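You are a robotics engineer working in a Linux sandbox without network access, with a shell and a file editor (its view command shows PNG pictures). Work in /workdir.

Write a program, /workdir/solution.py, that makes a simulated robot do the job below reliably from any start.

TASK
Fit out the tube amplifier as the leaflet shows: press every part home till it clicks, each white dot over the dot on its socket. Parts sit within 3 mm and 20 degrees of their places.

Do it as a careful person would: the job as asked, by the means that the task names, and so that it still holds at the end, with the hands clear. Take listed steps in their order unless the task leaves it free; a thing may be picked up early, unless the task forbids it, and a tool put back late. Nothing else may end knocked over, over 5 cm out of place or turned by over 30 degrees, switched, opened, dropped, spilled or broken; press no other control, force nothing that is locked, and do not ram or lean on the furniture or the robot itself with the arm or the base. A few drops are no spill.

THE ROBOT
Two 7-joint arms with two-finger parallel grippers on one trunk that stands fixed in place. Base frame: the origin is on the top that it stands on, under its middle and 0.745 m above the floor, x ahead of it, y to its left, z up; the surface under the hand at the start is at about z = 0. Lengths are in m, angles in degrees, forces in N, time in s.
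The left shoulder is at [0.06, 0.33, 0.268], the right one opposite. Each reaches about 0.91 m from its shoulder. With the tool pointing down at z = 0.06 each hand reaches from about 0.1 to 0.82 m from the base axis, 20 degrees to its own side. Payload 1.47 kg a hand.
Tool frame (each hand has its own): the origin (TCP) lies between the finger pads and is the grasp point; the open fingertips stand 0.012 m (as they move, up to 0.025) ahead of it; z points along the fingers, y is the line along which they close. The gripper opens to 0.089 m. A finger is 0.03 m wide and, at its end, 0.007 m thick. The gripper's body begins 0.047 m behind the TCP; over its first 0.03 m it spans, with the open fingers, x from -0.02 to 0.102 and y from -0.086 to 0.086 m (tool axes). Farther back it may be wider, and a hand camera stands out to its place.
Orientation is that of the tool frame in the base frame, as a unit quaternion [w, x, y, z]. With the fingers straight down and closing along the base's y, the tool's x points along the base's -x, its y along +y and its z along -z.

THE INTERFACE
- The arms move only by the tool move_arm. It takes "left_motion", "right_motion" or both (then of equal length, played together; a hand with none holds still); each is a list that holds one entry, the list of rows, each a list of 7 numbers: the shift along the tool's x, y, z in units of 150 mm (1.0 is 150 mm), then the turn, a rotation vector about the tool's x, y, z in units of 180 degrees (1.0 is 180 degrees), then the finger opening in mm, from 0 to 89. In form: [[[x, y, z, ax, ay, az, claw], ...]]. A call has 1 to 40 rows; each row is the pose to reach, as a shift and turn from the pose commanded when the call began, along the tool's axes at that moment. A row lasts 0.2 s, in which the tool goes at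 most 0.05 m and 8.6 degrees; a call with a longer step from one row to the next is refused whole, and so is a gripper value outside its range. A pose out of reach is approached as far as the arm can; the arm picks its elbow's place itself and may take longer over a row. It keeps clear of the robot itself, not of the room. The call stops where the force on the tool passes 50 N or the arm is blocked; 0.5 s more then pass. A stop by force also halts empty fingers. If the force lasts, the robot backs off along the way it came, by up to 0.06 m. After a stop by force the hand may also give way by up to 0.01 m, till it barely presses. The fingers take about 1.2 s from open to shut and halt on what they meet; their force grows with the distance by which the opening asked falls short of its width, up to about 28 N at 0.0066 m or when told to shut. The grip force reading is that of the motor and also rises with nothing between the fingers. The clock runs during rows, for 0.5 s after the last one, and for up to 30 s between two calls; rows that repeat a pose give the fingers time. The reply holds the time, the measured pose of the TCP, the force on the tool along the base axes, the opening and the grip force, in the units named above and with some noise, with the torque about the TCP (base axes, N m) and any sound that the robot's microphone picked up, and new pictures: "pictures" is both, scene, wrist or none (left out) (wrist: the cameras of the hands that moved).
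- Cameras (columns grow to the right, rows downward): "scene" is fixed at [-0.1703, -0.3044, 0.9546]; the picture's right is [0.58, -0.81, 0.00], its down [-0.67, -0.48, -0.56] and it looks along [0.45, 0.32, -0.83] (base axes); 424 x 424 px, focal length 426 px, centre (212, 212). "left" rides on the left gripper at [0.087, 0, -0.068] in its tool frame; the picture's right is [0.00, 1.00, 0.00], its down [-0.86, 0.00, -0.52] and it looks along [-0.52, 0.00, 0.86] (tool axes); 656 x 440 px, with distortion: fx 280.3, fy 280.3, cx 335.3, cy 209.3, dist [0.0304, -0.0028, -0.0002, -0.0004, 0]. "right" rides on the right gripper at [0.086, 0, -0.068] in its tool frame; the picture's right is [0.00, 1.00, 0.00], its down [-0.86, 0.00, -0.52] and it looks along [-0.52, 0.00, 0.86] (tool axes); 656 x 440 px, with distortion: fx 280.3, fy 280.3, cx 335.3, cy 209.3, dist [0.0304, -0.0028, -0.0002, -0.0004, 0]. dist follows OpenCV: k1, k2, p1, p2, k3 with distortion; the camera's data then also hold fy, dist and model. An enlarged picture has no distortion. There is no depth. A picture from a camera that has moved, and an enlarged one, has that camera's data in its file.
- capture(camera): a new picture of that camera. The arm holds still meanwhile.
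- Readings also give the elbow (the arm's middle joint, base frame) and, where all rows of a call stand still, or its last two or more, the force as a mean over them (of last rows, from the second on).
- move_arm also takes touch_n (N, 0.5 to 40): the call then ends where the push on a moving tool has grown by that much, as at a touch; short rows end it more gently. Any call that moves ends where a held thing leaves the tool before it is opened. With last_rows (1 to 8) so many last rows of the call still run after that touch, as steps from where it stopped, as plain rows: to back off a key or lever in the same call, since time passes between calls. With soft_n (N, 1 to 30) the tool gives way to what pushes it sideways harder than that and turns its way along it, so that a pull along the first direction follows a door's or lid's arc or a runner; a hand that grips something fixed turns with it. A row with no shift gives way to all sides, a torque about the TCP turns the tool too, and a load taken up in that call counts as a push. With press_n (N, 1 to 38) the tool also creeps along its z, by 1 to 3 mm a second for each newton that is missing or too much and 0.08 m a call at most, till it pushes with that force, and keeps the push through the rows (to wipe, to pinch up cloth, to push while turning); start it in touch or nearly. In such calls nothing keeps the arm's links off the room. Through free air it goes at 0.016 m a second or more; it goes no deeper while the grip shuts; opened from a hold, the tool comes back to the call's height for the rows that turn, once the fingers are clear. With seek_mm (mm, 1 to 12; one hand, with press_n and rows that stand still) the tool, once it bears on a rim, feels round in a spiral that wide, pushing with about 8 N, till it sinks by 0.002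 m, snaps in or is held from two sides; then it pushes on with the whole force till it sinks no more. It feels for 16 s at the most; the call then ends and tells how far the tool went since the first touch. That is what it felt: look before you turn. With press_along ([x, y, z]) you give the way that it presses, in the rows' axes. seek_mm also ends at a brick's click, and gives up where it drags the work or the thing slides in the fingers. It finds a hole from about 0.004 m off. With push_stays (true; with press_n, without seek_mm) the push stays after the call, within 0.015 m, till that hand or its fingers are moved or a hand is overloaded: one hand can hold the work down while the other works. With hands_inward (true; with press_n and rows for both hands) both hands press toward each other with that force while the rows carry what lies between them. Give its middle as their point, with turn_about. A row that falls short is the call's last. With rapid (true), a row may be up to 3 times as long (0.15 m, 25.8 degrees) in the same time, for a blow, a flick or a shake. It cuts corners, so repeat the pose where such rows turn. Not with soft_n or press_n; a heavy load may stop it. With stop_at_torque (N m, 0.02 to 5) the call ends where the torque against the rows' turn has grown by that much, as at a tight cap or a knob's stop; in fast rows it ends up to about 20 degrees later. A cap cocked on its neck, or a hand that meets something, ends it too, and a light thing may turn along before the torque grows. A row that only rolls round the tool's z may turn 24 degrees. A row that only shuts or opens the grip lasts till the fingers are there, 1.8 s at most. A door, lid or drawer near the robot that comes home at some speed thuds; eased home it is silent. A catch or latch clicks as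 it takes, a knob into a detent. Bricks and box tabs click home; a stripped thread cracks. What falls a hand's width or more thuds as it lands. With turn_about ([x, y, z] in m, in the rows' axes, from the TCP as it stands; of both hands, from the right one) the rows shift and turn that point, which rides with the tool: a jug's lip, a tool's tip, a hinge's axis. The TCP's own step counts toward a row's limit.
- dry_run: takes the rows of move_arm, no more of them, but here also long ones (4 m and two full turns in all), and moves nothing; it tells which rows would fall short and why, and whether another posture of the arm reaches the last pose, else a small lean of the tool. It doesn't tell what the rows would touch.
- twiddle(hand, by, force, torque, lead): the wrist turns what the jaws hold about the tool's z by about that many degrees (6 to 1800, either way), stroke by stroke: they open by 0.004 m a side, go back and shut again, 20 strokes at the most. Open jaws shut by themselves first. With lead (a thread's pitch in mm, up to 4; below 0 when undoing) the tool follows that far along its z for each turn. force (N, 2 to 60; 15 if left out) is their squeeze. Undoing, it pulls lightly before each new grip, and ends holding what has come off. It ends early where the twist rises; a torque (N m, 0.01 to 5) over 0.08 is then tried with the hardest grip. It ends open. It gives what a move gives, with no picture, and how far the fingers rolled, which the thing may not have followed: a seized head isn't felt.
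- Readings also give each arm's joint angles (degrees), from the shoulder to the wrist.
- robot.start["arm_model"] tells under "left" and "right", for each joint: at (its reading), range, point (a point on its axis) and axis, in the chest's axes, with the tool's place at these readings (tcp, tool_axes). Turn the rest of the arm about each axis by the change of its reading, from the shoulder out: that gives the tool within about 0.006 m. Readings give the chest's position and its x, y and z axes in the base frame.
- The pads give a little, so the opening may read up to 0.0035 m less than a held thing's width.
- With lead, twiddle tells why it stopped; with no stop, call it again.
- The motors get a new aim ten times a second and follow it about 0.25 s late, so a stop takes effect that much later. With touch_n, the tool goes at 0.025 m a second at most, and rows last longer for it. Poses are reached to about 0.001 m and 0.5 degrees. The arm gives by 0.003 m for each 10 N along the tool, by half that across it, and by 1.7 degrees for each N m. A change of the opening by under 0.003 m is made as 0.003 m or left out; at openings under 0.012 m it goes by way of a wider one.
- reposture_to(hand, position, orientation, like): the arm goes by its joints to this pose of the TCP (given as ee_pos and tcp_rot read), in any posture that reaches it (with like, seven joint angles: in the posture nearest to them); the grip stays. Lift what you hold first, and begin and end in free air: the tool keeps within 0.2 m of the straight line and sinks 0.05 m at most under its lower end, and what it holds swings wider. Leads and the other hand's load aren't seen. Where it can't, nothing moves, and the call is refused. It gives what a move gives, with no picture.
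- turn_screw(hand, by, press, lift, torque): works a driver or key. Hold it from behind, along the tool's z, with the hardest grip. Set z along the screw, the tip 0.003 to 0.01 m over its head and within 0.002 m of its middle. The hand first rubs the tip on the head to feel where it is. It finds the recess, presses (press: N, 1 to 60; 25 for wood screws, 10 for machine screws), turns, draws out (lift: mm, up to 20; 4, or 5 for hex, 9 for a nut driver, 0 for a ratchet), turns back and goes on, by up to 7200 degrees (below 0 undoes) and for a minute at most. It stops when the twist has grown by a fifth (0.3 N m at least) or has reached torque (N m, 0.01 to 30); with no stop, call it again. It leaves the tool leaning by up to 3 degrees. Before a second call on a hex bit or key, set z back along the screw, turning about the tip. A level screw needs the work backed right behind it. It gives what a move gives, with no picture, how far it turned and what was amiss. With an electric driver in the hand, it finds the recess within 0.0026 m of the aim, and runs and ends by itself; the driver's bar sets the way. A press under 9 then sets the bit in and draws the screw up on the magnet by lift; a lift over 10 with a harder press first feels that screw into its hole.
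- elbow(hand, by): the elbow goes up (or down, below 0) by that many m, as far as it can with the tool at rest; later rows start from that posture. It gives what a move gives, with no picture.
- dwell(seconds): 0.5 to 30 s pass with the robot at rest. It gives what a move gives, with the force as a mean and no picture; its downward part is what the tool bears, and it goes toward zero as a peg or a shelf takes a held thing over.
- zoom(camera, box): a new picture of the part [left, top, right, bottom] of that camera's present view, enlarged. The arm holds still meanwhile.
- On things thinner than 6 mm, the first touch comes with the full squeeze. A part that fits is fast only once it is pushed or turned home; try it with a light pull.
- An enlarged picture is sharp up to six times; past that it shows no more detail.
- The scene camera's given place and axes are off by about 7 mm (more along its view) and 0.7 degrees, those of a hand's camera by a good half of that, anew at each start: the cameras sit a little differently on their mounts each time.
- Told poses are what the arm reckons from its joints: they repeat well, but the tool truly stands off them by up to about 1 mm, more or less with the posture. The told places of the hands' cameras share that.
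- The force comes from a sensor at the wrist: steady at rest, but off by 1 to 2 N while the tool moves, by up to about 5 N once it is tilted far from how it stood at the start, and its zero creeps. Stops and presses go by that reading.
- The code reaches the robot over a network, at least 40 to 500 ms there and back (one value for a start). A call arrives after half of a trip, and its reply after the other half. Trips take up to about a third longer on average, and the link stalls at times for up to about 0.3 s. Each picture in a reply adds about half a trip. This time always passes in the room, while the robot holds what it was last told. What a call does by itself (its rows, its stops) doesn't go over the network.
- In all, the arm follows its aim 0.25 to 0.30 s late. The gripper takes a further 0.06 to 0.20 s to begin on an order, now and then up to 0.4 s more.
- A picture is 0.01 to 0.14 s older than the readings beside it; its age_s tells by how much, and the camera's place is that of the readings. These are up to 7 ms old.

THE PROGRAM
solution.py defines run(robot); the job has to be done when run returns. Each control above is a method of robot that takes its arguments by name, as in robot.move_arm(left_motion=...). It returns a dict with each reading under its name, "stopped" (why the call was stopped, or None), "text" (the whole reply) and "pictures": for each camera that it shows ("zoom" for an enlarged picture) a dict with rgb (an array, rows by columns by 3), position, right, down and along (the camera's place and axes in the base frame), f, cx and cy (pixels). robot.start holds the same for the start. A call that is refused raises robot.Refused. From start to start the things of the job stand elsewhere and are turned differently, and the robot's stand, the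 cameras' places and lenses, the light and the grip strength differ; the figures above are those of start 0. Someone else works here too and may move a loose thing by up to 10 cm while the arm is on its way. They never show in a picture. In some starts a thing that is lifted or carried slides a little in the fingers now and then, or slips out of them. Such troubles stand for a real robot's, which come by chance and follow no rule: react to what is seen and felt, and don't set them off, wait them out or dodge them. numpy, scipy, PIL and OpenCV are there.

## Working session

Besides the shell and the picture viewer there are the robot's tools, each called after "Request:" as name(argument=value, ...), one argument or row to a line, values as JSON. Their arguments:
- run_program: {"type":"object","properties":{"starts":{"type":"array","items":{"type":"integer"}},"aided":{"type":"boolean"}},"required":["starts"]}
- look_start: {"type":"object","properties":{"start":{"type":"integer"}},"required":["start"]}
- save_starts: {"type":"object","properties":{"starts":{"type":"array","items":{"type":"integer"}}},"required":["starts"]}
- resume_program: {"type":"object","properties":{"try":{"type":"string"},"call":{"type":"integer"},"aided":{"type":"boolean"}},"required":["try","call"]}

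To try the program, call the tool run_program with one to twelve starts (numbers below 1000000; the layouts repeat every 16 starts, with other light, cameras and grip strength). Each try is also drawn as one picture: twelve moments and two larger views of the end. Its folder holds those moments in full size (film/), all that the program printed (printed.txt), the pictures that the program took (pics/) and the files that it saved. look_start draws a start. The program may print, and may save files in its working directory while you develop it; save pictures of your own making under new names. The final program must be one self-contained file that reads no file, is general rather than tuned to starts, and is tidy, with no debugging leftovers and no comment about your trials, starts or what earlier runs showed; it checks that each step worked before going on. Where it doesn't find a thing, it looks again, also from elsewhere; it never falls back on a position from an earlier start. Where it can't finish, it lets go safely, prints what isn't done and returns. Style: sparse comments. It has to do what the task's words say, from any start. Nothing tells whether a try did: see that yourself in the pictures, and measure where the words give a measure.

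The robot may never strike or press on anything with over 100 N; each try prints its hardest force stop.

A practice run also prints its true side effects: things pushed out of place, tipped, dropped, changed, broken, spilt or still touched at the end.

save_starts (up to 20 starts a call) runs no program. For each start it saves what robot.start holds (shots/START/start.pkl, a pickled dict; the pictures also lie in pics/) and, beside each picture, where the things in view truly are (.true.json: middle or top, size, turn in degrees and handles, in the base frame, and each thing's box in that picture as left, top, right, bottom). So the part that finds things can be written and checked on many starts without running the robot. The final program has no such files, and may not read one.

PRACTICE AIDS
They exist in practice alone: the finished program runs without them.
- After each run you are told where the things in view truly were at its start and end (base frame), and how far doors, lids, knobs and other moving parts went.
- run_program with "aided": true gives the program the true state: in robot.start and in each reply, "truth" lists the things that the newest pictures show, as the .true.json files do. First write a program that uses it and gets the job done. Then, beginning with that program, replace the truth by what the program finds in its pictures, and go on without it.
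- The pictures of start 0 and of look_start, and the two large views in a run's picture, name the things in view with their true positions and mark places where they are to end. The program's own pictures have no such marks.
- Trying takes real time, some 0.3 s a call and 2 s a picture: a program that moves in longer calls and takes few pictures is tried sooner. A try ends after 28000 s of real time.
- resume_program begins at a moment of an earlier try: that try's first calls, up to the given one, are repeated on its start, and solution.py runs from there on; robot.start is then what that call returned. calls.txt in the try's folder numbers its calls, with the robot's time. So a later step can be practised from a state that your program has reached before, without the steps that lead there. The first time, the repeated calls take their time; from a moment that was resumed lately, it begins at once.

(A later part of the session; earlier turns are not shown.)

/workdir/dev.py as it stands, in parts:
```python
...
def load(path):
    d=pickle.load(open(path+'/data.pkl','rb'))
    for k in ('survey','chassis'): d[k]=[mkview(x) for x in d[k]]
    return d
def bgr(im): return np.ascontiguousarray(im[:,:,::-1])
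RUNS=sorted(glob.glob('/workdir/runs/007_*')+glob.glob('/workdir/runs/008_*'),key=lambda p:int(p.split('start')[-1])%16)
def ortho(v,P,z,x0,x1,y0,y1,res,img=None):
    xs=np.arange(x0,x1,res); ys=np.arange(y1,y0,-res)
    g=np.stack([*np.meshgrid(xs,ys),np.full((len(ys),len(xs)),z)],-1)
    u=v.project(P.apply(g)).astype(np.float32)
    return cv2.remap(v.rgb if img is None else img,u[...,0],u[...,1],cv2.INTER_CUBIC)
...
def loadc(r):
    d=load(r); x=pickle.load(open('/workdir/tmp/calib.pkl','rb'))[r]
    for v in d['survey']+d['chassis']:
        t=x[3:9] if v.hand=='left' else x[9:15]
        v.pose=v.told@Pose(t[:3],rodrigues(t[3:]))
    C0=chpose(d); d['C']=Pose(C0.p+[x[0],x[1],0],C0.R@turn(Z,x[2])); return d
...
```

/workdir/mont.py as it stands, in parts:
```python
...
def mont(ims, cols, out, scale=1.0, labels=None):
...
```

```bash
cd /workdir && cat src/a_base.py src/b_arm.py src/c_shapes.py
```

```text
"""Fit out the tube amplifier: find the parts, stand them up between the two hands, press them home."""
import itertools
from dataclasses import dataclass, field

import cv2
import numpy as np
from scipy.optimize import least_squares
from scipy.spatial.transform import Rotation

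X, Y, Z = np.eye(3)
DOWN = np.diag([-1.0, 1.0, -1.0])
OPEN = 0.089


class Setback(Exception):
    """A step did not work out; the caller looks again and retries."""


def unit(v):
    v = np.asarray(v, float)
    return v / max(np.linalg.norm(v), 1e-12)


def cross(a, b):
    return np.array([a[1] * b[2] - a[2] * b[1], a[2] * b[0] - a[0] * b[2], a[0] * b[1] - a[1] * b[0]])


def rodrigues(w):
    return cv2.Rodrigues(np.asarray(w, float))[0]


def rotvec(R):
    return Rotation.from_matrix(R).as_rotvec()


def turn(axis, degrees):
    return rodrigues(unit(axis) * np.radians(degrees))


def wrap(degrees):
    return (degrees + 180.0) % 360.0 - 180.0


def heading(v):
    return float(np.degrees(np.arctan2(v[1], v[0])))


def level(degrees):
    return np.array([np.cos(np.radians(degrees)), np.sin(np.radians(degrees)), 0.0])


def angle(a, b):
    return float(np.degrees(np.arccos(np.clip(unit(a) @ unit(b), -1, 1))))


def swing(a, b):
    """Rotation vector of the shortest turn from direction a to direction b."""
    return unit(cross(a, b)) * np.radians(angle(a, b))


def frame(z, x):
    z = unit(z)
    x = unit(x - (x @ z) * z)
    return np.column_stack([x, cross(z, x), z])


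def pointing_down(camera_side):
    return frame(-Z, level(camera_side))


@dataclass
class Pose:
    p: np.ndarray = field(default_factory=lambda: np.zeros(3))
    R: np.ndarray = field(default_factory=lambda: np.eye(3))

    def __matmul__(self, other):
        return Pose(self.p + self.R @ other.p, self.R @ other.R)

    def inverse(self):
        return Pose(-self.R.T @ self.p, self.R.T)

    def apply(self, points):
        return np.asarray(points) @ self.R.T + self.p

    def local(self, points):
        return (np.asarray(points) - self.p) @ self.R

    def shifted(self, by):
        return Pose(self.p + by, self.R)

    def advanced(self, by):
        return self.shifted(by * self.axis)

    def rolled(self, degrees):
        return Pose(self.p, self.R @ turn(Z, degrees))

    def gap(self, other):
        return np.linalg.norm(self.p - other.p), np.degrees(np.linalg.norm(rotvec(self.R.T @ other.R)))

    @property
    def axis(self):
        return self.R[:, 2]


# ---------------------------------------------------------------- arms

class Chain:
    """Kinematics of one arm, used to foresee whether a path stays in reach."""

    def __init__(self, model, chest):
        self.chest = chest
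        self.at = np.radians(model["at"])
        self.low, self.high = np.radians(model["range"]).T
        self.points = np.array(model["point"])
        self.axes = np.array([unit(a) for a in model["axis"]])
        self.tool = Pose(np.array(model["tcp"]), np.array(model["tool_axes"]).T)

    def forward(self, q):
        R, p = self.chest.R, self.chest.p
        points, axes = np.empty((7, 3)), np.empty((7, 3))
        for i in range(7):
            points[i], axes[i] = R @ self.points[i] + p, R @ self.axes[i]
            R = R @ rodrigues(self.axes[i] * (q[i] - self.at[i]))
            p = points[i] - R @ self.points[i]
        return Pose(p, R) @ self.tool, points, axes

    def step_to(self, q, goal, rounds=3):
        for _ in range(rounds):
            tool, points, axes = self.forward(q)
            error = np.r_[goal.p - tool.p, 0.25 * cv2.Rodrigues(goal.R @ tool.R.T)[0].ravel()]
            if np.abs(error).max() < 0.001:
                break
            J = np.vstack([np.cross(axes, tool.p - points).T, 0.25 * axes.T])
            move = J.T @ np.linalg.solve(J @ J.T + 1e-4 * np.eye(6), error)
            J = J * ((q + move > self.low) & (q + move < self.high))
            move = J.T @ np.linalg.solve(J @ J.T + 1e-4 * np.eye(6), error)
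            q = np.clip(q + move * min(1.0, 0.5 / max(np.abs(move).max(), 1e-9)), self.low, self.high)
        else:
            tool = self.forward(q)[0]
            error = np.r_[goal.p - tool.p, 0.25 * cv2.Rodrigues(goal.R @ tool.R.T)[0].ravel()]
        return q, np.abs(error).max()

    def strain(self, q):
        """Grows as a joint nears its end or the elbow straightens."""
        room = np.degrees(np.minimum(q - self.low, self.high - q))
        room[3] = min(room[3] * 2, np.degrees(q[3]) - 25)
        return float(np.sum(np.clip(1 - room / 20, 0, None) ** 2))

    def follow(self, q, poses):
        """Joint angles at the end of a path and the worst strain on it; infinite if out of reach."""
        worst = 0.0
        for pose in poses:
            q, error = self.step_to(q, pose, 5)
            if error > 0.003:
                return q, np.inf
            worst = max(worst, self.strain(q))
        return q, 0.5 * worst + self.strain(q)


def between(a, b, laps=0, stride=0.04, twist=7.5):
    """Poses from a to b: the lean and the yaw change evenly, with extra whole laps of yaw."""
    leans = [swing(-Z, pose.axis) for pose in (a, b)]
    yaws = [heading((rodrigues(-lean) @ pose.R)[:, 0]) for lean, pose in zip(leans, (a, b))]
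    sweep = wrap(yaws[1] - yaws[0]) + 360 * laps
    turning = abs(sweep) + np.degrees(np.linalg.norm(leans[1] - leans[0]))
    count = int(np.ceil(max(np.linalg.norm(b.p - a.p) / stride, turning / twist, 1)))
    return [Pose(a.p + t * (b.p - a.p),
                 rodrigues(leans[0] + t * (leans[1] - leans[0])) @ pointing_down(yaws[0] + t * sweep))
            for t in np.arange(1, count + 1) / count]


class View:
    """An undistorted picture with its camera."""

    def __init__(self, picture, hand=None, tool=None, opening=OPEN):
        self.hand, self.tool, self.opening = hand, tool, opening
        self.rgb = np.ascontiguousarray(picture["rgb"][:, :, :3])
        self.f = float(picture["f"])
        self.centre = np.array([picture["cx"], picture["cy"]], float) - 0.5
        if "dist" in picture:
            K = np.array([[self.f, 0, self.centre[0]], [0, picture.get("fy", self.f), self.centre[1]], [0, 0, 1]])
            plain = K.copy()
            plain[1, 1] = self.f
            maps = cv2.initUndistortRectifyMap(K, np.asarray(picture["dist"], float), None, plain,
                                               self.rgb.shape[1::-1], cv2.CV_32FC1)
            self.rgb = cv2.remap(self.rgb, *maps, cv2.INTER_CUBIC, borderMode=cv2.BORDER_REPLICATE)
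        self.told = Pose(np.array(picture["position"], float),
                         frame(np.array(picture["along"]), np.array(picture["right"])))
        self.pose = self.told
        self.size = np.array(self.rgb.shape[1::-1])
        self.cache = {}

    def project(self, points):
        c = self.pose.local(points)
        return self.centre + self.f * c[..., :2] / np.maximum(c[..., 2:], 1e-3)

    def rays(self, pixels):
        d = (np.asarray(pixels, float) - self.centre) / self.f
        return np.concatenate([d, np.ones(d.shape[:-1] + (1,))], -1) @ self.pose.R.T

    def on_plane(self, pixels, z):
        d = self.rays(pixels)
        return self.pose.p + d * ((z - self.pose.p[2]) / np.minimum(d[..., 2:], -1e-3))

    def inside(self, pixels, margin=0):
        return np.all((pixels >= margin) & (pixels <= self.size - 1 - margin), -1)


class Hand:
    """One arm with its gripper and camera."""

    def __init__(self, robot, name):
        start = robot.start
        self.robot, self.name = robot, name
        self.side = 1 if name == "left" else -1
        chest = Pose(np.array(start["chest position"]), np.array(start["chest axes"]).T)
        self.chain = Chain(start["arm_model"][name], chest)
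        self.shoulder = chest.apply(self.chain.points[0])
        self.asked = OPEN
        self.aim = None
        self.read(start)
        self.aim = self.tool
        first = View(start["pictures"][name])
        self.mount = self.tool.inverse() @ first.told
        self.lens = first.f, first.centre, first.size
        self.trim = Pose()
        self.held = None

    def read(self, reply):
        w, x, y, z = reply[self.name + "_tcp_rot"]
        self.tool = Pose(np.array(reply[self.name + "_ee_pos"], float), Rotation.from_quat([x, y, z, w]).as_matrix())
        self.q = np.radians(reply[self.name + "_joint angles"])
        self.force = np.array(reply[self.name + "_contact_force"], float)
        self.width = float(reply[self.name + "_grip_width"])
        self.reply = reply

    def rows(self, poses, opening):
        steps = [self.aim.inverse() @ pose for pose in poses]
        return [[*map(float, s.p / 0.15), *map(float, rotvec(s.R) / np.pi), 1000 * float(opening)] for s in steps]

    def play(self, poses, opening=None, **options):
        """Run one call; the aim is taken from the readings whenever the tool did not get there."""
        opening = self.asked if opening is None else float(np.clip(opening, 0, OPEN))
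        reply = self.robot.move_arm(**{self.name + "_motion": [self.rows(poses, opening)]}, **options)
        self.asked = opening
        self.read(reply)
        off, turned = self.tool.gap(poses[-1])
        steered = any(key in options for key in ("press_n", "soft_n"))
        self.aim = poses[-1] if off < 0.002 and turned < 1 and not (reply["stopped"] or steered) else self.tool
        return reply

    def run(self, poses, opening=None, picture=False, **options):
        """Follow a path of any length, in as many calls as it needs."""
        poses = list(poses)
        while True:
            count = 1
            while count < min(len(poses), 38) and self.aim.gap(poses[count])[1] < 165:
                count += 1
            part, poses = poses[:count], poses[count:]
            lead = between(self.aim, part[0], stride=0.047, twist=8.3)[:-1]
            rows = (lead + part + ([] if poses else part[-1:]))[:40]
            extra = {"pictures": "wrist"} if picture and not poses else {}
            reply = self.play(rows, opening, **options, **extra)
            if reply["stopped"] or not poses:
                return reply

    def route(self, goals, start=None, q=None, coarse=False):
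        """The path through the goals that winds the wrist least badly: (poses, last joints, strain)."""
        start, q = (self.aim, self.q) if start is None else (start, q)
        poses, total = [], 0.0
        for goal in goals:
            best = None
            for laps in (0, 1, -1):
                rough = between(start, goal, laps, 0.08, 20)
                if len(rough) > 24:
                    continue
                end, strain = self.chain.follow(q, rough)
                strain += 0.002 * len(rough)
                if best is None or strain < best[0]:
                    best = strain, laps, end
                if strain < 0.1:
                    break
            total += best[0]
            if not np.isfinite(total):
                return [], q, np.inf
            if not coarse:
                poses += between(start, goal, best[1])
            start, q = goal, best[2]
        return poses, q, total

    def go(self, *goals, opening=None, picture=False):
        poses, _, strain = self.route(goals)
        if not np.isfinite(strain):
            raise Setback(f"the {self.name} hand cannot reach its goal")
        reply = self.run(poses, opening, picture)
        off, turned = self.tool.gap(goals[-1])
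        if reply["stopped"] or off > 0.006 or turned > 2.5:
            raise Setback(f"the {self.name} hand stopped short: {reply['stopped']}")
        return self.view(reply["pictures"][self.name]) if picture else None

    def view(self, picture):
        view = View(picture, self.name, self.tool, self.width)
        view.pose = view.told @ self.trim
        return view

    def camera_at(self, eye, target, side):
        """Tool pose that puts the camera at eye, on the given side of the tool, with target clear of the fingers."""
        sight = frame(target - eye, cross(Z, -level(side)))
        return Pose(np.asarray(eye, float), sight.copy() @ turn(X, -12)) @ self.mount.inverse()

    def capture(self):
        return self.view(self.robot.capture(camera=self.name)["pictures"][self.name])

    def zoom(self, points):
        """Enlarged picture that holds the given points."""
        f, centre, size = self.lens
        c = (self.tool @ self.mount @ self.trim).local(points)
        pixels = centre + f * c[:, :2] / np.maximum(c[:, 2:], 0.01)
        middle = (pixels.min(0) + pixels.max(0)) / 2
        half = size / 2 * np.clip(np.max(np.ptp(pixels, axis=0) / size), 1 / 5, 1)
        middle = np.clip(middle, half, size - half)
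        box = [float(round(v, 1)) for v in (*(middle - half), *(middle + half))]
        return self.view(self.robot.zoom(camera=self.name, box=box)["pictures"]["zoom"])


# ---------------------------------------------------------------- shapes

def lathe(profile, sides=32):
    around = np.linspace(0, 2 * np.pi, sides, endpoint=False)
    return np.array([[r * np.cos(a), r * np.sin(a), s] for s, r in profile for a in around])


class Kind:
    """A turned part: convex pieces, each a list of (height over the foot, radius) in mm."""

    def __init__(self, name, *pieces):
        self.name = name
        self.pieces = [np.array(piece, float) / 1000 for piece in pieces]
        self.meshes = [lathe(piece) for piece in self.pieces]
        self.profile = np.vstack(self.pieces)
        self.length, self.radius = self.profile.max(0)

    def radius_at(self, s):
        return np.interp(s, *self.profile.T)

    def distance(self, points):
        s, r = points[..., 2], np.hypot(points[..., 0], points[..., 1])
        radial, axial = r - self.radius_at(s), np.maximum(-s, s - self.length)
        return np.hypot(np.maximum(radial, 0), np.maximum(axial, 0)) + np.minimum(np.maximum(radial, axial), 0)


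RECTIFIER = Kind("rectifier tube", [(0, 9.3), (10, 9.3)], [(10, 15.5), (28, 15.5)],
                 [(28, 14), (60, 19), (65, 19.4), (70, 19), (89, 12.3)], [(89, 12.3), (100, 10.5), (106, 3.5)])
POWER = Kind("power tube", [(0, 9.3), (10, 9.3)], [(10, 15.5), (30, 15.5)],
             [(30, 14.2), (83, 14.2), (89, 11.7), (93, 7.2), (95, 2)])
CAPACITOR = Kind("capacitor", [(0, 9.3), (10, 9.3)], [(10, 15.5), (22, 16), (69.5, 16), (71, 14.5)])
SMALL = Kind("small tube", [(0, 6.7), (8.5, 6.7)], [(8.5, 9.3), (10, 10.4), (45.5, 10.4), (53, 5.5), (57, 1)])
SHIELD = Kind("shield", [(0, 14), (62, 14), (64, 12)])
KNOB = Kind("knob", [(0, 12.3), (14, 12.3), (17, 10.5)])
JEWEL = Kind("jewel", [(0, 9.5), (10, 9.5), (15, 7.3), (18, 4)])
KINDS = [RECTIFIER, POWER, CAPACITOR, SMALL, SHIELD, KNOB, JEWEL]


class Box:
    def __init__(self, middle, half, R=np.eye(3)):
        self.pose, self.half = Pose(np.array(middle, float), R), np.array(half, float)
        self.corners = self.pose.apply(np.array(list(itertools.product((-1, 1), repeat=3))) * self.half)

    def distance(self, points):
        d = np.abs(self.pose.local(points)) - self.half
        return np.linalg.norm(np.maximum(d, 0), axis=-1) + np.minimum(d.max(-1), 0)


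LEAN = turn(X, -28)
BOARD = Box([0, 0, 0.005], [0.135, 0.14, 0.005])
RACKS = {1: [Box([0, 0.085, 0.016], [0.124, 0.023, 0.006]), Box([0, 0, 0.016], [0.11, 0.023, 0.006])],
         -1: [Box([0, 0.085, 0.016], [0.105, 0.018, 0.006])]}
SHEET = Box(np.array([0, -0.0965, 0]) + LEAN @ [0, 0.001, 0.15], [0.21, 0.001, 0.15], LEAN)
STAND = [Box([0, 0, 0.001], [0.21, 0.0965, 0.001])]
DECK = Box([0, 0, 0.021], [0.135, 0.105, 0.021])
COILS = [Box([x, 0.072, 0.021 + top / 2], [half, deep, top / 2 - 0.021])
         for x, half, deep, top in ((-0.093, 0.031, 0.016, 0.105), (0, 0.038, 0.017, 0.117), (0.093, 0.031, 0.016, 0.105))]


def along(foot, axis):
    axis = unit(axis)
    return Pose(np.asarray(foot, float), frame(axis, X if abs(axis[0]) < 0.8 else Y))


def outline(meshes, pose, view, spacing=3.0):
    """Points on the silhouette of a union of convex meshes, in its own frame, with outward picture normals."""
    hulls = []
    for mesh in meshes:
        pixels = view.project(pose.apply(mesh))
        order = cv2.convexHull(pixels.astype(np.float32), clockwise=False, returnPoints=False).ravel()
        hulls.append((mesh[order], pixels[order]))
    points, normals = [], []
    for i, (corners, pixels) in enumerate(hulls):
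        edges = np.roll(pixels, -1, 0) - pixels
        lengths = np.linalg.norm(edges, axis=1) + 1e-9
        ends = np.cumsum(lengths)
        marks = np.arange(spacing / 2, ends[-1], max(spacing, ends[-1] / 150))
        k = np.searchsorted(ends, marks)
        t = 1 - (ends[k] - marks) / lengths[k]
        at = pixels[k] + t[:, None] * edges[k]
        free = view.inside(at, 2)
        for j, (_, other) in enumerate(hulls):
            if j != i:
                side = np.roll(other, -1, 0) - other
                side = side / (np.linalg.norm(side, axis=1, keepdims=True) + 1e-9)
                d = at[:, None] - other
                free &= (d[..., 0] * side[:, 1] - d[..., 1] * side[:, 0]).max(1) > 1.0
        points.append((corners[k] + t[:, None] * (np.roll(corners, -1, 0) - corners)[k])[free])
        normals.append((edges[k, ::-1] * [1, -1] / lengths[k, None])[free])
    return np.vstack(points), np.vstack(normals)


def sample(image, pixels):
    flat = pixels.reshape(-1, 2).astype(np.float32)
    pad = -len(flat) % 256
    grid = np.vstack([flat, np.zeros((pad + 256, 2), np.float32)]).reshape(-1, 256, 2)
    values = cv2.remap(image, grid, None, cv2.INTER_LINEAR, borderMode=cv2.BORDER_REPLICATE)
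    return values.reshape((-1,) + image.shape[2:])[:len(flat)].reshape(pixels.shape[:-1] + image.shape[2:])
```

```bash
cd /workdir && cat dev.py exp/collect.py label0.py tmp/static.py build.py mont.py
```

```text
import pickle, glob, numpy as np, cv2
import lib
from lib import *
from mont import mont
np.set_printoptions(precision=4,suppress=True,linewidth=170)
def mkview(d):
    v=View.__new__(View); v.__dict__.update(d); v.told=Pose(*d['told']); v.pose=v.told; v.tool=Pose(*d['tool']); v.cache={}
    return v
def load(path):
    d=pickle.load(open(path+'/data.pkl','rb'))
    for k in ('survey','chassis'): d[k]=[mkview(x) for x in d[k]]
    return d
def bgr(im): return np.ascontiguousarray(im[:,:,::-1])
RUNS=sorted(glob.glob('/workdir/runs/007_*')+glob.glob('/workdir/runs/008_*'),key=lambda p:int(p.split('start')[-1])%16)
def ortho(v,P,z,x0,x1,y0,y1,res,img=None):
    xs=np.arange(x0,x1,res); ys=np.arange(y1,y0,-res)
    g=np.stack([*np.meshgrid(xs,ys),np.full((len(ys),len(xs)),z)],-1)
    u=v.project(P.apply(g)).astype(np.float32)
    return cv2.remap(v.rgb if img is None else img,u[...,0],u[...,1],cv2.INTER_CUBIC)
def chpose(d):
    ch=[t for t in d['truth'] if t['name'].endswith('chassis')][0]
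    return Pose(np.array([*ch['centre'][:2],0]),turn(Z,ch['yaw']))
def loadc(r):
    d=load(r); x=pickle.load(open('/workdir/tmp/calib.pkl','rb'))[r]
    for v in d['survey']+d['chassis']:
        t=x[3:9] if v.hand=='left' else x[9:15]
        v.pose=v.told@Pose(t[:3],rodrigues(t[3:]))
    C0=chpose(d); d['C']=Pose(C0.p+[x[0],x[1],0],C0.R@turn(Z,x[2])); return d
def PP(x): return Pose(np.array([x[0],x[1],0]),turn(Z,x[2]))
def wire(im,v,pose,box,col=(0,255,0)):
    u=v.project(pose.apply(box.corners))
    for i in range(8):
        for b in (1,2,4):
            if not i&b: cv2.line(im,tuple((u[i]*16).astype(int).tolist()),tuple((u[i|b]*16).astype(int).tolist()),col,1,cv2.LINE_AA,4)
import pickle, time
def run(robot):
    t0=time.time()
    L,R=Hand(robot,'left'),Hand(robot,'right')
    out={'truth':robot.start['truth'],'survey':[],'chassis':[]}
    ch=[t for t in robot.start['truth'] if t['name'].endswith('chassis')][0]
    def keep(k,v): out[k].append(v.__dict__|{'told':(v.told.p,v.told.R),'pose':None,'tool':(v.tool.p,v.tool.R)})
    def look(h,x,y,z=0.34,side=0):
        e=np.array([x,y,z]); 
        try:
            keep('survey',h.go(h.camera_at(e,e-Z,side),picture=True))
        except Setback as s: print(h.name,x,y,s)
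    C=Pose(np.array([*ch['centre'][:2],0]),turn(Z,ch['yaw']))
    def chassis(h):
        mid=C.apply([0,0.035,0.05]); mid2=C.apply([0,-0.035,0.05])
        mid=C.apply([0,0,0.05])
        rad=heading(mid-h.shoulder)
        for d,z,off in [(0,0.30,0.0),(90,0.26,0.06),(-90,0.26,0.06)]:
            e=np.array([mid[0],mid[1],z])+off*level(rad+d)
            try:
                h.go(h.camera_at(e,mid,rad+d))
                keep('chassis',h.zoom(C.apply([[x,y,0.05] for x in(-.13,.13) for y in (-.1,.1)])))
            except Setback as s: print(h.name,d,s)
    R.go(Pose(np.array([0.30,-0.42,0.32]),pointing_down(90)))
    L.go(Pose(np.array([0.30,0.30,0.32]),pointing_down(-90)))
    for x,y in [(.24,.15),(.39,.15),(.50,.2),(.54,.40),(.38,.38),(.26,.40),(.24,.60),(.38,.60),(.54,.60)]: look(L,x,y)
    L.go(Pose(np.array([0.30,0.30,0.30]),pointing_down(0)))
    chassis(L)
    L.go(Pose(np.array([0.30,0.42,0.32]),pointing_down(-90)))
    for x,y in [(.26,-.38),(.38,-.38),(.54,-.36),(.50,-.14),(.38,-.12),(.24,-.12)]: look(R,x,y)
    chassis(R)
    pickle.dump(out,open('data.pkl','wb'))
    print('real',time.time()-t0)
from dev import *
NAME={'black power tube':POWER,'brown rectifier tube':RECTIFIER,'blue capacitor':CAPACITOR,'small radio tube':SMALL,'tube shield':SHIELD,'amplifier knob':KNOB,'pilot lamp jewel':JEWEL}
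def grads(v):
    if 'g' not in v.cache:
        l=np.log(cv2.GaussianBlur(v.rgb.astype(np.float32),(0,0),0.8)+25)
        f=np.stack([l.mean(-1),1.5*(l[...,0]-l[...,2]),3*(l[...,1]-(l[...,0]+l[...,2])/2)],-1)
        v.cache['g']=(cv2.Sobel(f,-1,1,0)/8,cv2.Sobel(f,-1,0,1)/8)
    return v.cache['g']
def fingerfree(v,P):
    c=v.pose.local(P); u=c[...,:2]/c[...,2:]*280.3
    return (c[...,2]>.02)&((u[...,1]<38)|((np.abs(u[...,0])<100)&(u[...,1]<200)))
def edge(v,u,n):
    gx,gy=grads(v); a=sample(gx,u); b=sample(gy,u)
    gn=np.linalg.norm(a*n[...,:1]+b*n[...,1:],axis=-1); gt=np.linalg.norm(-a*n[...,1:]+b*n[...,:1],axis=-1)
    return np.tanh(np.maximum(gn-.7*gt,0)/.07)
def score(meshes,pose,views,sp=2.5):
    s=0;c=0
    for v in views:
        P,n=outline(meshes,pose,v,sp)
        if len(P)==0: continue
        W=pose.apply(P); ok=fingerfree(v,W); s+=edge(v,v.project(W),n)[ok].sum(); c+=ok.sum()
    return s/max(c,1)
def good(d,c,n=5):
    vs=[v for v in d['survey']+d['chassis'] if fingerfree(v,np.array(c)) and v.inside(v.project(np.array(c)),25)]
    return sorted(vs,key=lambda v:angle(v.pose.p-c,Z))[:n]
def mk(kind,c,t,a):
    ax=np.sin(np.radians(t))*level(a)+np.cos(np.radians(t))*Z
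    return along(np.array(c)-ax*kind.length/2,ax)
def polish(f,x,steps,rounds=4):
    x=np.array(x,float); best=f(x); steps=np.array(steps,float)
    for r in range(rounds):
        for it in range(6):
            ch=False
            for i in range(len(x)):
                for s in (1,-1):
                    y=x.copy(); y[i]+=s*steps[i]; e=f(y)
                    if e>best: best,x,ch=e,y,True
            if not ch: break
        steps/=2
    return x,best
if __name__=='__main__':
    import sys
    T=pickle.load(open('tmp/truth.pkl','rb'))
    for k in map(int,sys.argv[1:]):
        d=loadc(RUNS[k]); L=[]
        for t in T[k]:
            if t['name'] not in NAME: continue
            kind=NAME[t['name']]; c=np.array(t['centre']); vs=good(d,c)
            A=np.arange(0,360,4.) if t['tilt']>3 else [0.]
            sc=[score(kind.meshes,mk(kind,c,t['tilt'],a),vs[:4]) for a in A]; a=A[int(np.argmax(sc))]
            x,b=polish(lambda x:score(kind.meshes,mk(kind,c+[x[0],x[1],0],t['tilt'],x[2]),vs)-.02*(x[0]**2+x[1]**2)*1e6,[0,0,a],[.0006,.0006,2],3)
            L.append(dict(kind=KINDS.index(kind),c=c+[x[0],x[1],0],tilt=t['tilt'],az=x[2],score=b,true=c))
        pickle.dump(L,open(f'tmp/lab{k}.pkl','wb'))
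import sys; sys.path.insert(0,'/workdir')
from label0 import *
def PP(x): return Pose(np.array([x[0],x[1],0]),turn(Z,x[2]))
def mosaic(d,z,fn,res=.002):
    acc=[]
    for v in d['survey']:
        img=fn(v).astype(np.float32); img[250:]=np.nan; img[:2]=np.nan; img[:,:2]=np.nan; img[:,-2:]=np.nan
        xs=np.arange(-.8,.6,res); ys=np.arange(.7,0.0,-res)
        g=np.stack([*np.meshgrid(xs,ys),np.full((len(ys),len(xs)),z)],-1)
        u=v.project(PP([0,0,-90]).apply(g)).astype(np.float32)
        acc.append(cv2.remap(img,u[...,0],u[...,1],cv2.INTER_LINEAR,borderValue=(np.nan,)*3))
    return np.nan_to_num(np.nanmedian(acc,0))
def lg(v): return np.log(v.rgb.astype(np.float32)+8)
if __name__=='__main__':
  import warnings; warnings.simplefilter('ignore')
  for k in range(16):
    d=loadc(RUNS[k]); out={}
    l=mosaic(d,.01,lg); g=l[...,1]-(l[...,0]+l[...,2])/2; w=l[...,0]-l[...,2]
    m=((g>.035)&(w>.3)&(l.mean(-1)>4.5)).astype(np.float32)
    S=cv2.boxFilter(m,-1,(135,140))
    for side in (1,-1):
        Q=S.copy(); ycol=.8-np.arange(Q.shape[1])*.002; Q[:,(ycol-d['C'].p[1])*side<.15]=0
        i,j=np.unravel_index(Q.argmax(),Q.shape); x0=[.7-i*.002,ycol[j],-90]
        vs=good(d,[x0[0],x0[1],0.01],4)
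        f=lambda x:sum(score([b.corners],PP(x),vs,6) for b in [BOARD]+RACKS[side])
        c=[(f([x0[0]+a,x0[1]+b,-90+t]),[x0[0]+a,x0[1]+b,-90+t]) for a in (-.006,-.003,0,.003,.006) for b in(-.006,-.003,0,.003,.006) for t in (-2,0,2)]
        x,b=polish(f,max(c)[1],[.002,.002,1]); out[side]=x
    white=((w<.3)&(l.mean(-1)>5.1)).astype(np.float32); white[int((.7-.435)/.002):]=0
    xb=out[1][0]+.26
    row=white[int((.7-(xb-.0965+.02))/.002):int((.7-(xb-.0965+.008))/.002)].mean(0); j=np.convolve(row-.3,np.ones(212),'same').argmax()
    vs=[d['survey'][i] for i in (1,2,3,4,12,13)]
    f=lambda x:score([SHEET.corners],PP(x),vs,6)
    c=[(f([xb+a,.8-j*.002+b,-90+t]),[xb+a,.8-j*.002+b,-90+t]) for a in np.arange(-.009,.012,.003) for b in np.arange(-.009,.01,.003) for t in (-1,0,1)]
    out['leaf'],b=polish(f,max(c)[1],[.002,.002,1])
    print(k,out[1],out[-1],out['leaf'],round(b,2))
    pickle.dump(out,open(f'tmp/stat{k}.pkl','wb'))
import sys, glob
main=sys.argv[1] if len(sys.argv)>1 else None
s=''.join(open(f).read() for f in sorted(glob.glob('/workdir/src/*.py')))
open('/workdir/lib.py','w').write(s)
if main and main!='lib':
    s+='\n\n'+open(main).read()
if main!='lib':
    open('/workdir/solution.py','w').write(s)
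import sys, cv2, numpy as np
def mont(ims, cols, out, scale=1.0, labels=None):
    ims=[cv2.imread(i) if isinstance(i,str) else i for i in ims]
    ims=[cv2.resize(i,None,fx=scale,fy=scale,interpolation=cv2.INTER_AREA if scale<1 else cv2.INTER_CUBIC) if scale!=1 else i.copy() for i in ims]
    H=max(i.shape[0] for i in ims); W=max(i.shape[1] for i in ims)
    rows=(len(ims)+cols-1)//cols
    m=np.zeros((rows*H,cols*W,3),np.uint8)
    for k,i in enumerate(ims):
        if i.ndim==2: i=cv2.cvtColor(i,cv2.COLOR_GRAY2BGR)
        if labels: cv2.putText(i,str(labels[k]),(3,14),0,0.5,(0,0,0),3); cv2.putText(i,str(labels[k]),(3,14),0,0.5,(0,255,255),1)
        m[k//cols*H:k//cols*H+i.shape[0],k%cols*W:k%cols*W+i.shape[1]]=i
    cv2.imwrite(out,m)
if __name__=='__main__':
    import os
    mont(sys.argv[4:],int(sys.argv[2]),sys.argv[1],float(sys.argv[3]),[os.path.basename(f)[:-4] for f in sys.argv[4:]])
```

View /workdir/start0/pics/000_scene.png

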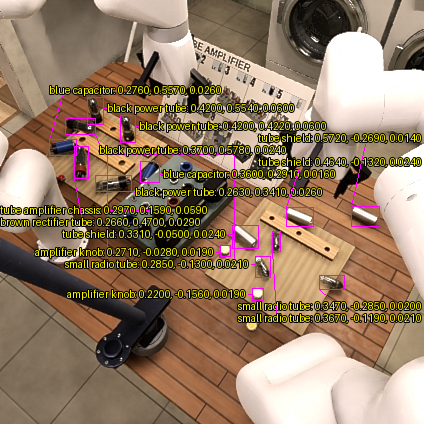

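```bash
cd /workdir && cat tmp/ba.py tmp/extra.py && python3 -c "
from dev import *
d=loadc(RUNS[0])
mont([bgr(v.rgb) for v in d['survey'][:15]],3,'tmp/m.png',0.8,list(range(15)))
"
```

```text
import sys; sys.path.insert(0,'/workdir')
from dev import *
from scipy.ndimage import map_coordinates
pts=np.array([[x,-0.010,.054] for x in(-.110,-.057,0,.057,.110)]+[[x,-.063,.054] for x in(-.11,.11)]+[[x,-.044,.054] for x in(-.055,0,.055)])
res=0.0004
def kern(r0,r1,r2,r3):
    n=int(r3/res)+2; y,x=np.mgrid[-n:n+1,-n:n+1]*res; r=np.hypot(x,y)
    band=lambda a,b: np.clip((r-a)/res+.5,0,1)*np.clip((b-r)/res+.5,0,1)
    p=band(r0,r1); q=band(r2,r3)*(1-p); return (p/p.sum()-q/q.sum()).astype(np.float32)
KD=kern(-1,.0024,.0026,.0045); KR=kern(.0095,.0112,.006,.0145)
def detect(v,C):
    o=ortho(v,C,.054,-.15,.15,-.1,.04,res).min(-1).astype(np.float32)
    a=cv2.filter2D(o,-1,KD); b=cv2.filter2D(o,-1,KR)
    px=np.stack([(pts[:,0]+.15)/res,(.04-pts[:,1])/res],1).round().astype(int)
    n=35; ad=cv2.dilate(a,np.ones((9,9))); bd=cv2.dilate(b,np.ones((9,9)))
    S=sum(cv2.GaussianBlur((ad if i<7 else bd),(0,0),2)[y-n:y+n+1,x-n:x+n+1] for i,(x,y) in enumerate(px))
    dy,dx=np.array(np.unravel_index(S.argmax(),S.shape))-n
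    out=[]
    for i,(x,y) in enumerate(px+[dx,dy]):
        m=a if i<7 else b; w=m[y-8:y+9,x-8:x+9]; j,k=np.unravel_index(w.argmax(),w.shape)
        if w.max()<(70 if i<7 else 40) or min(j,k)==0 or max(j,k)==16: continue
        sx=(w[j,k-1]-w[j,k+1])/2/(w[j,k-1]+w[j,k+1]-2*w[j,k]); sy=(w[j-1,k]-w[j+1,k])/2/(w[j-1,k]+w[j+1,k]-2*w[j,k])
        P=C.apply([(x-8+k+sx)*res-.15,.04-(y-8+j+sy)*res,.054]); u=v.project(P)
        if v.inside(u,8): out.append((i,u))
    return out
D=[load(r) for r in RUNS]
obs=[[detect(v,chpose(d)) for v in d['chassis']] for d in D]
print([[len(o) for o in ob] for ob in obs][:4])
def struct(s):
    a,b,y,z,cx,cy,cz,sx,sy,sz=s
    return np.array([[x,y,z] for x in(-a,-b,0,b,a)]+[[x,cy,cz] for x in(-cx,cx)]+[[x,sy,sz] for x in(-sx,0,sx)])
def resid_run(k,s,x):
    d=D[k]; C0=chpose(d); C=Pose(C0.p+[x[0],x[1],0],C0.R@turn(Z,x[2])); P=C.apply(struct(s)); r=[]
    for v,ob in zip(d['chassis'],obs[k]):
        t=x[3:9] if v.hand=='left' else x[9:15]
        v.pose=v.told@Pose(t[:3],rodrigues(t[3:]))
        if ob:
            i=[o[0] for o in ob]; u=np.array([o[1] for o in ob])
            r.append(((v.project(P[i])-u)*v.pose.local(P[i])[:,2:]/v.f/0.0003).ravel())
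    return np.concatenate(r+[x[:2]/0.0004,x[2:3]/.4,x[3:6]/.003,x[6:9]/.006,x[9:12]/.003,x[12:15]/.006])
s0=np.array([.11,.057,-.01,.054,.11,-.063,.054,.055,-.044,.054])
f=lambda p: np.concatenate([resid_run(k,p[:10],p[10+15*k:25+15*k]) for k in range(len(D))])
sol=least_squares(f,np.r_[s0,np.zeros(15*len(D))],loss='soft_l1',x_scale=np.r_[np.ones(10)*1e-3,np.tile([1e-3,1e-3,.1]+[1e-3]*12,len(D))],max_nfev=20)
print(sol.x[:10]*1000)
for k in range(len(D)):
    x=sol.x[10+15*k:25+15*k]; r=resid_run(k,sol.x[:10],x)[:-15]*.3
    print(RUNS[k][-7:],np.round(x[:2]*1000,1),np.round(x[2],2),np.round(x[3:6]*1000,1),np.round(np.degrees(x[6:9]),2),np.round(x[9:12]*1000,1),np.round(np.degrees(x[12:15]),2),'rms',round(np.sqrt(np.mean(r**2)),2),round(np.abs(r).max(),2))
pickle.dump({RUNS[k]:sol.x[10+15*k:25+15*k] for k in range(len(D))},open('tmp/calib.pkl','wb'))
J='pilot lamp jewel';K='amplifier knob'
EXTRA={0:[(J,.197,.479,.019)],3:[(J,.141,.42,.009)],8:[(K,.178,-.291,.019),(K,.18,-.345,.019)],1:[(J,.172,.508,.009)],2:[(J,.204,.235,.019)],4:[(J,.15,.478,.019)],7:[(J,.204,.292,.019)],9:[(J,.262,.395,.019),(K,.262,-.19,.019)],10:[(J,.181,.378,.019)],11:[(J,.213,.531,.019)],6:[(K,.203,-.338,.019)]}
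BOARDS={0:[(.335,.455,-90)],2:[(.335,.274,-88),(.335,-.355,-90)],4:[(.279,.403,-92)],7:[(.285,.305,-90)],11:[(.285,.405,-90)]}
LEAF={0:(.593,.18,-91),3:(.595,.1,-90),8:(.545,-.05,-90),2:(.595,-.05,-90),7:(.552,0,-90),11:(.552,.108,-89),10:(.545,0,-90)}
```

View /workdir/tmp/m.png

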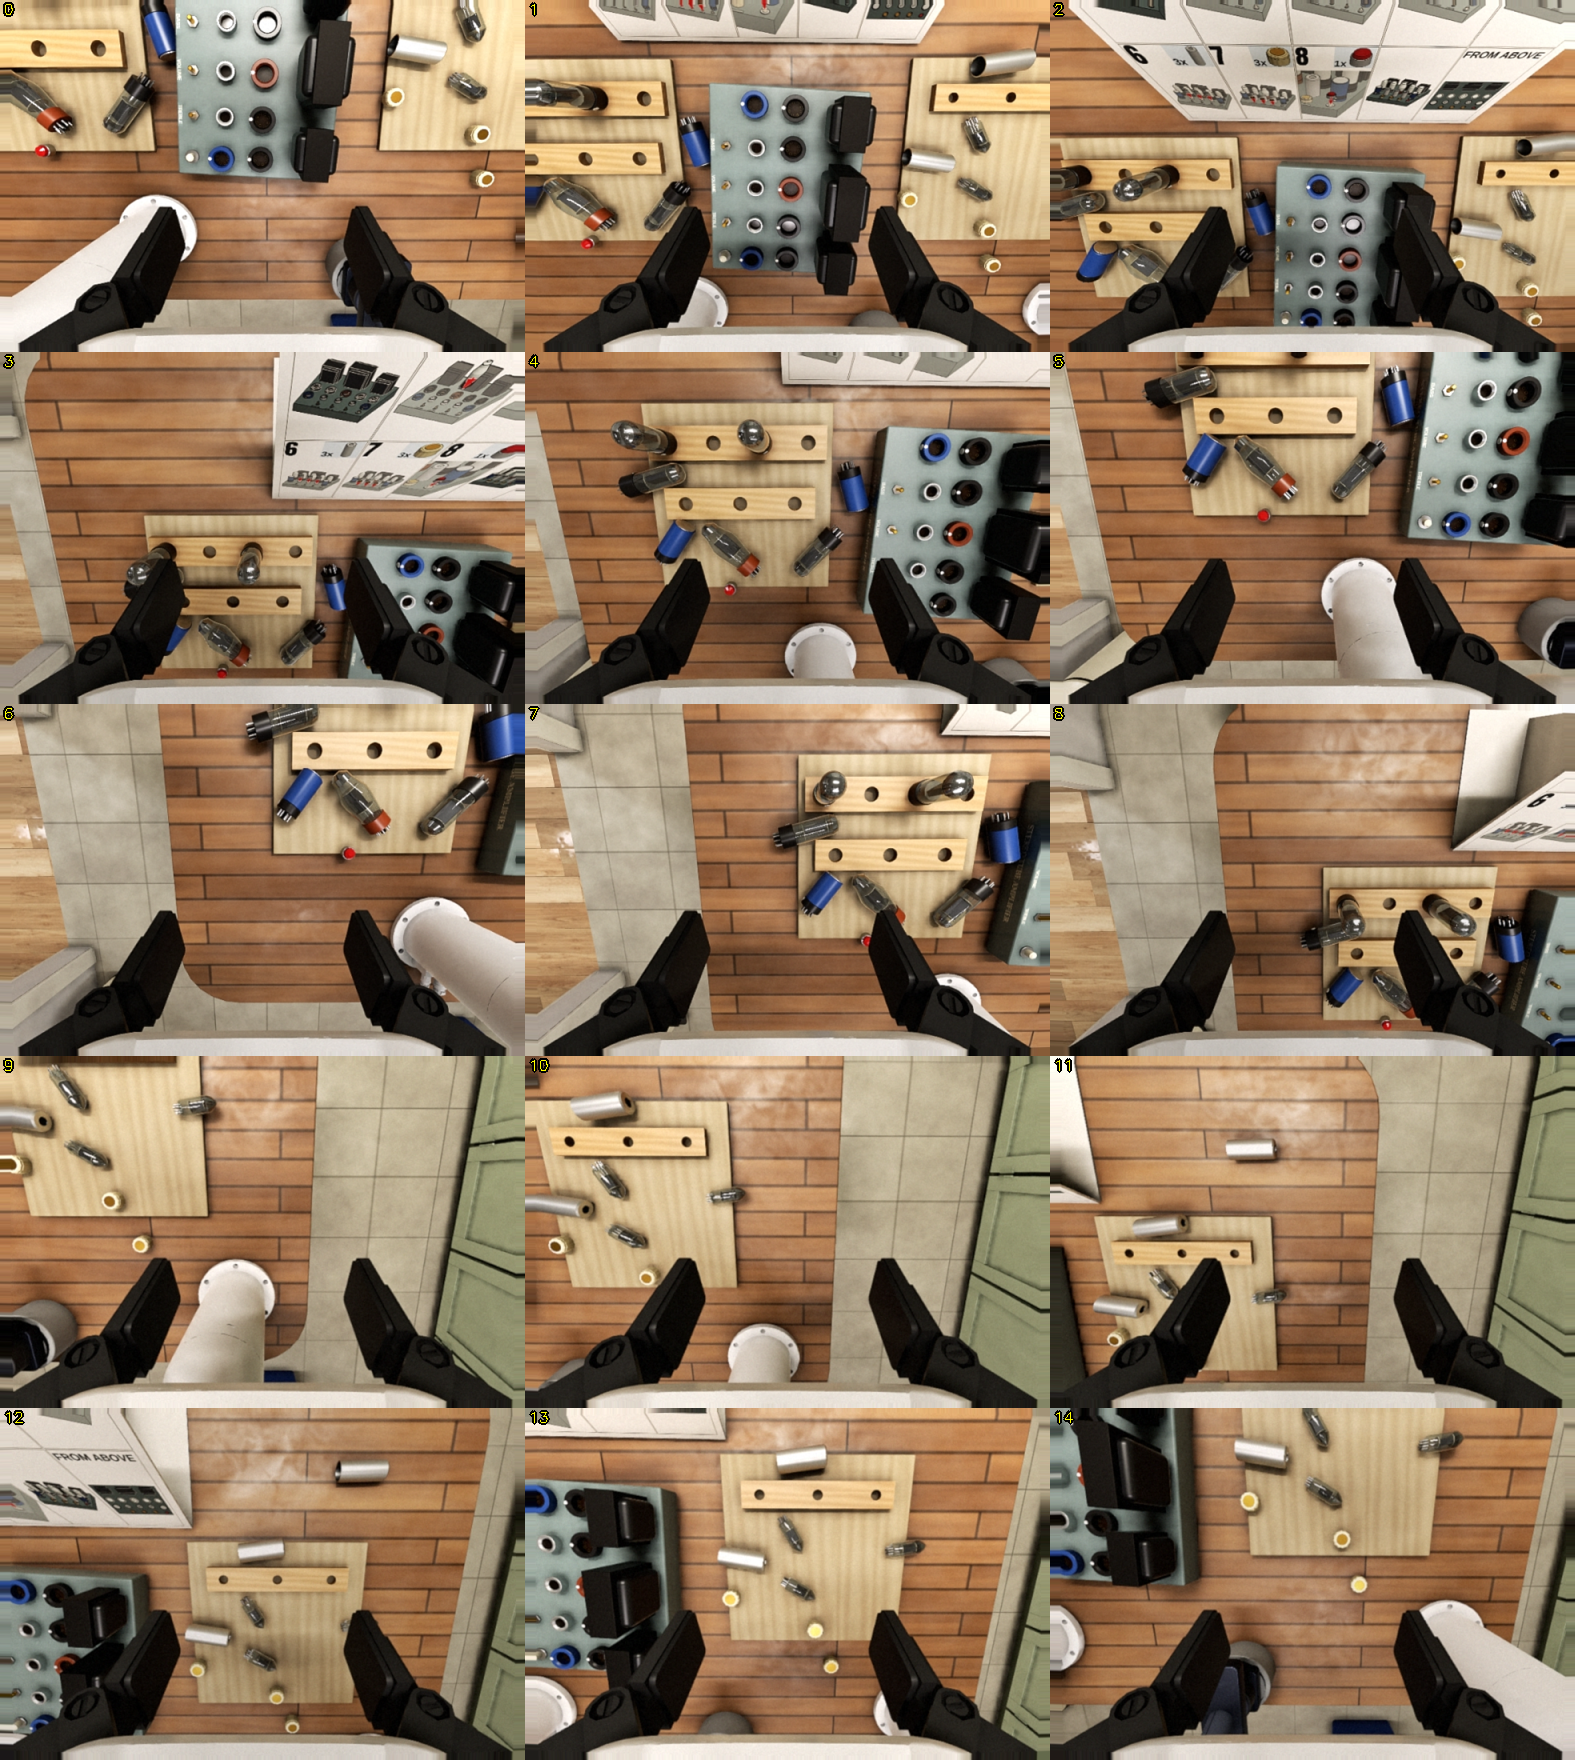

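```bash
cd /workdir && python3 -c "
from dev import *
s=pickle.load(open('shots/0/start.pkl','rb'))
for n in ('left','right'):
    print(s['arm_model'][n]['range'], s['arm_model'][n]['at'])
T=pickle.load(open('tmp/truth.pkl','rb'))
for k in range(16):
    print(k,[(t['name'][:9],round(t['yaw'])) for t in T[k] if t['tilt']<10 and ('tube' in t['name'] or 'cap' in t['name'])])
D=[loadc(r) for r in RUNS]
ims=[]
for z in (.054,):
    acc=[]
    for d in D:
        for v in d['chassis']:
            o=ortho(v,d['C'],z,-.14,.14,-.11,.04,.0002).astype(np.float32); acc.append(o.astype(np.uint8))
    im=bgr(np.median(np.array(acc),0).astype(np.uint8))
    ims.append(im)
cv2.imwrite('tmp/m.png',np.vstack(ims))
"
```

```text
[[-175.0, 175.0], [-116.0, 118.0], [-175.0, 175.0], [-3.0, 181.0], [-175.0, 175.0], [-95.0, 178.0], [-175.0, 175.0]] [61.19, -29.7, -23.4, 120.95, -11.33, 86.78, -138.75]
[[-175.0, 175.0], [-116.0, 118.0], [-175.0, 175.0], [-3.0, 181.0], [-175.0, 175.0], [-95.0, 178.0], [-175.0, 175.0]] [61.3, -32.55, -24.45, 126.58, -12.98, 83.76, -138.19]
0 [('tube ampl', 177), ('black pow', -82), ('black pow', -60)]
1 [('tube ampl', -91), ('black pow', -115), ('blue capa', -68)]
2 [('tube ampl', -90), ('black pow', -80)]
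3 [('tube ampl', 8), ('black pow', -60)]
4 [('tube ampl', -174), ('black pow', -117), ('black pow', -98)]
5 [('tube ampl', -92)]
6 [('tube ampl', -92), ('black pow', -85), ('black pow', -47), ('blue capa', -71)]
7 [('tube ampl', -89), ('tube ampl', -90)]
8 [('tube ampl', 180), ('black pow', -98), ('tube ampl', -90), ('second tu', -90)]
9 [('tube ampl', -90)]
10 [('tube ampl', -92), ('tube ampl', -90)]
11 [('tube ampl', 2), ('black pow', -60)]
12 [('tube ampl', -90)]
13 [('tube ampl', 175), ('black pow', -82), ('black pow', -96)]
14 [('tube ampl', 2)]
15 [('tube ampl', -156)]
```

View /workdir/tmp/m.png

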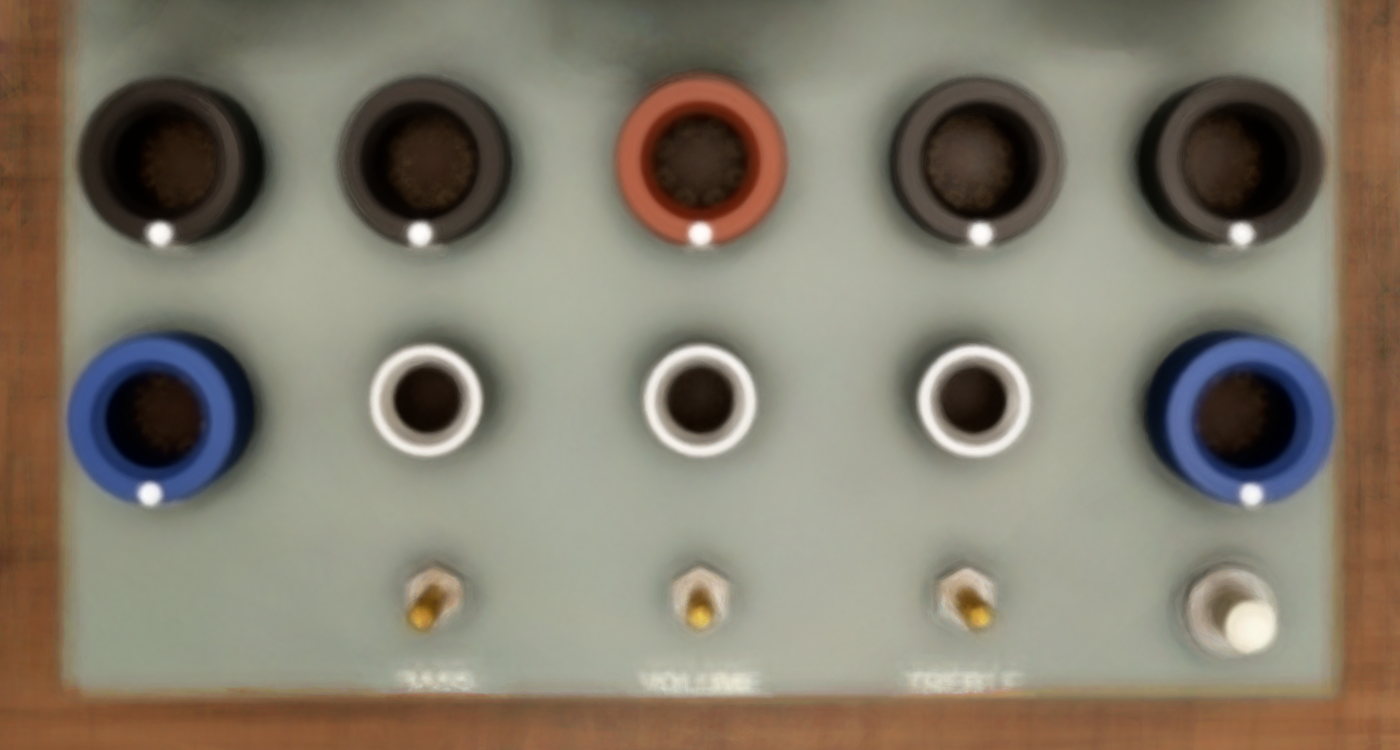

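```bash
cd /workdir && cat > tmp/meas.py <<'E'
import sys; sys.path.insert(0,'/workdir')
from dev import *
D=[loadc(r) for r in RUNS]
rows=[]
for cx,cy in ((0,-.082),(.11,-.085),(.055,-.04)):
  for z in (.044,.047,.050,.052,.054,.056,.058,.060):
    acc=[ortho(v,d['C'],z,cx-.015,cx+.015,cy-.015,cy+.015,.00015) for d in D for v in d['chassis']]
    im=bgr(np.mean(np.array(acc),0).astype(np.uint8))[:200,:200].copy()
    cv2.line(im,(100,0),(100,20),(0,0,255)); cv2.line(im,(0,100),(20,100),(0,0,255)); cv2.line(im,(180,100),(200,100),(0,0,255))
    rows.append(im)
mont(rows,8,'tmp/m.png',1,[.044,.047,.050,.052,.054,.056,.058,.060]*3)
E
python3 tmp/meas.py
```

```text
(no output)
```

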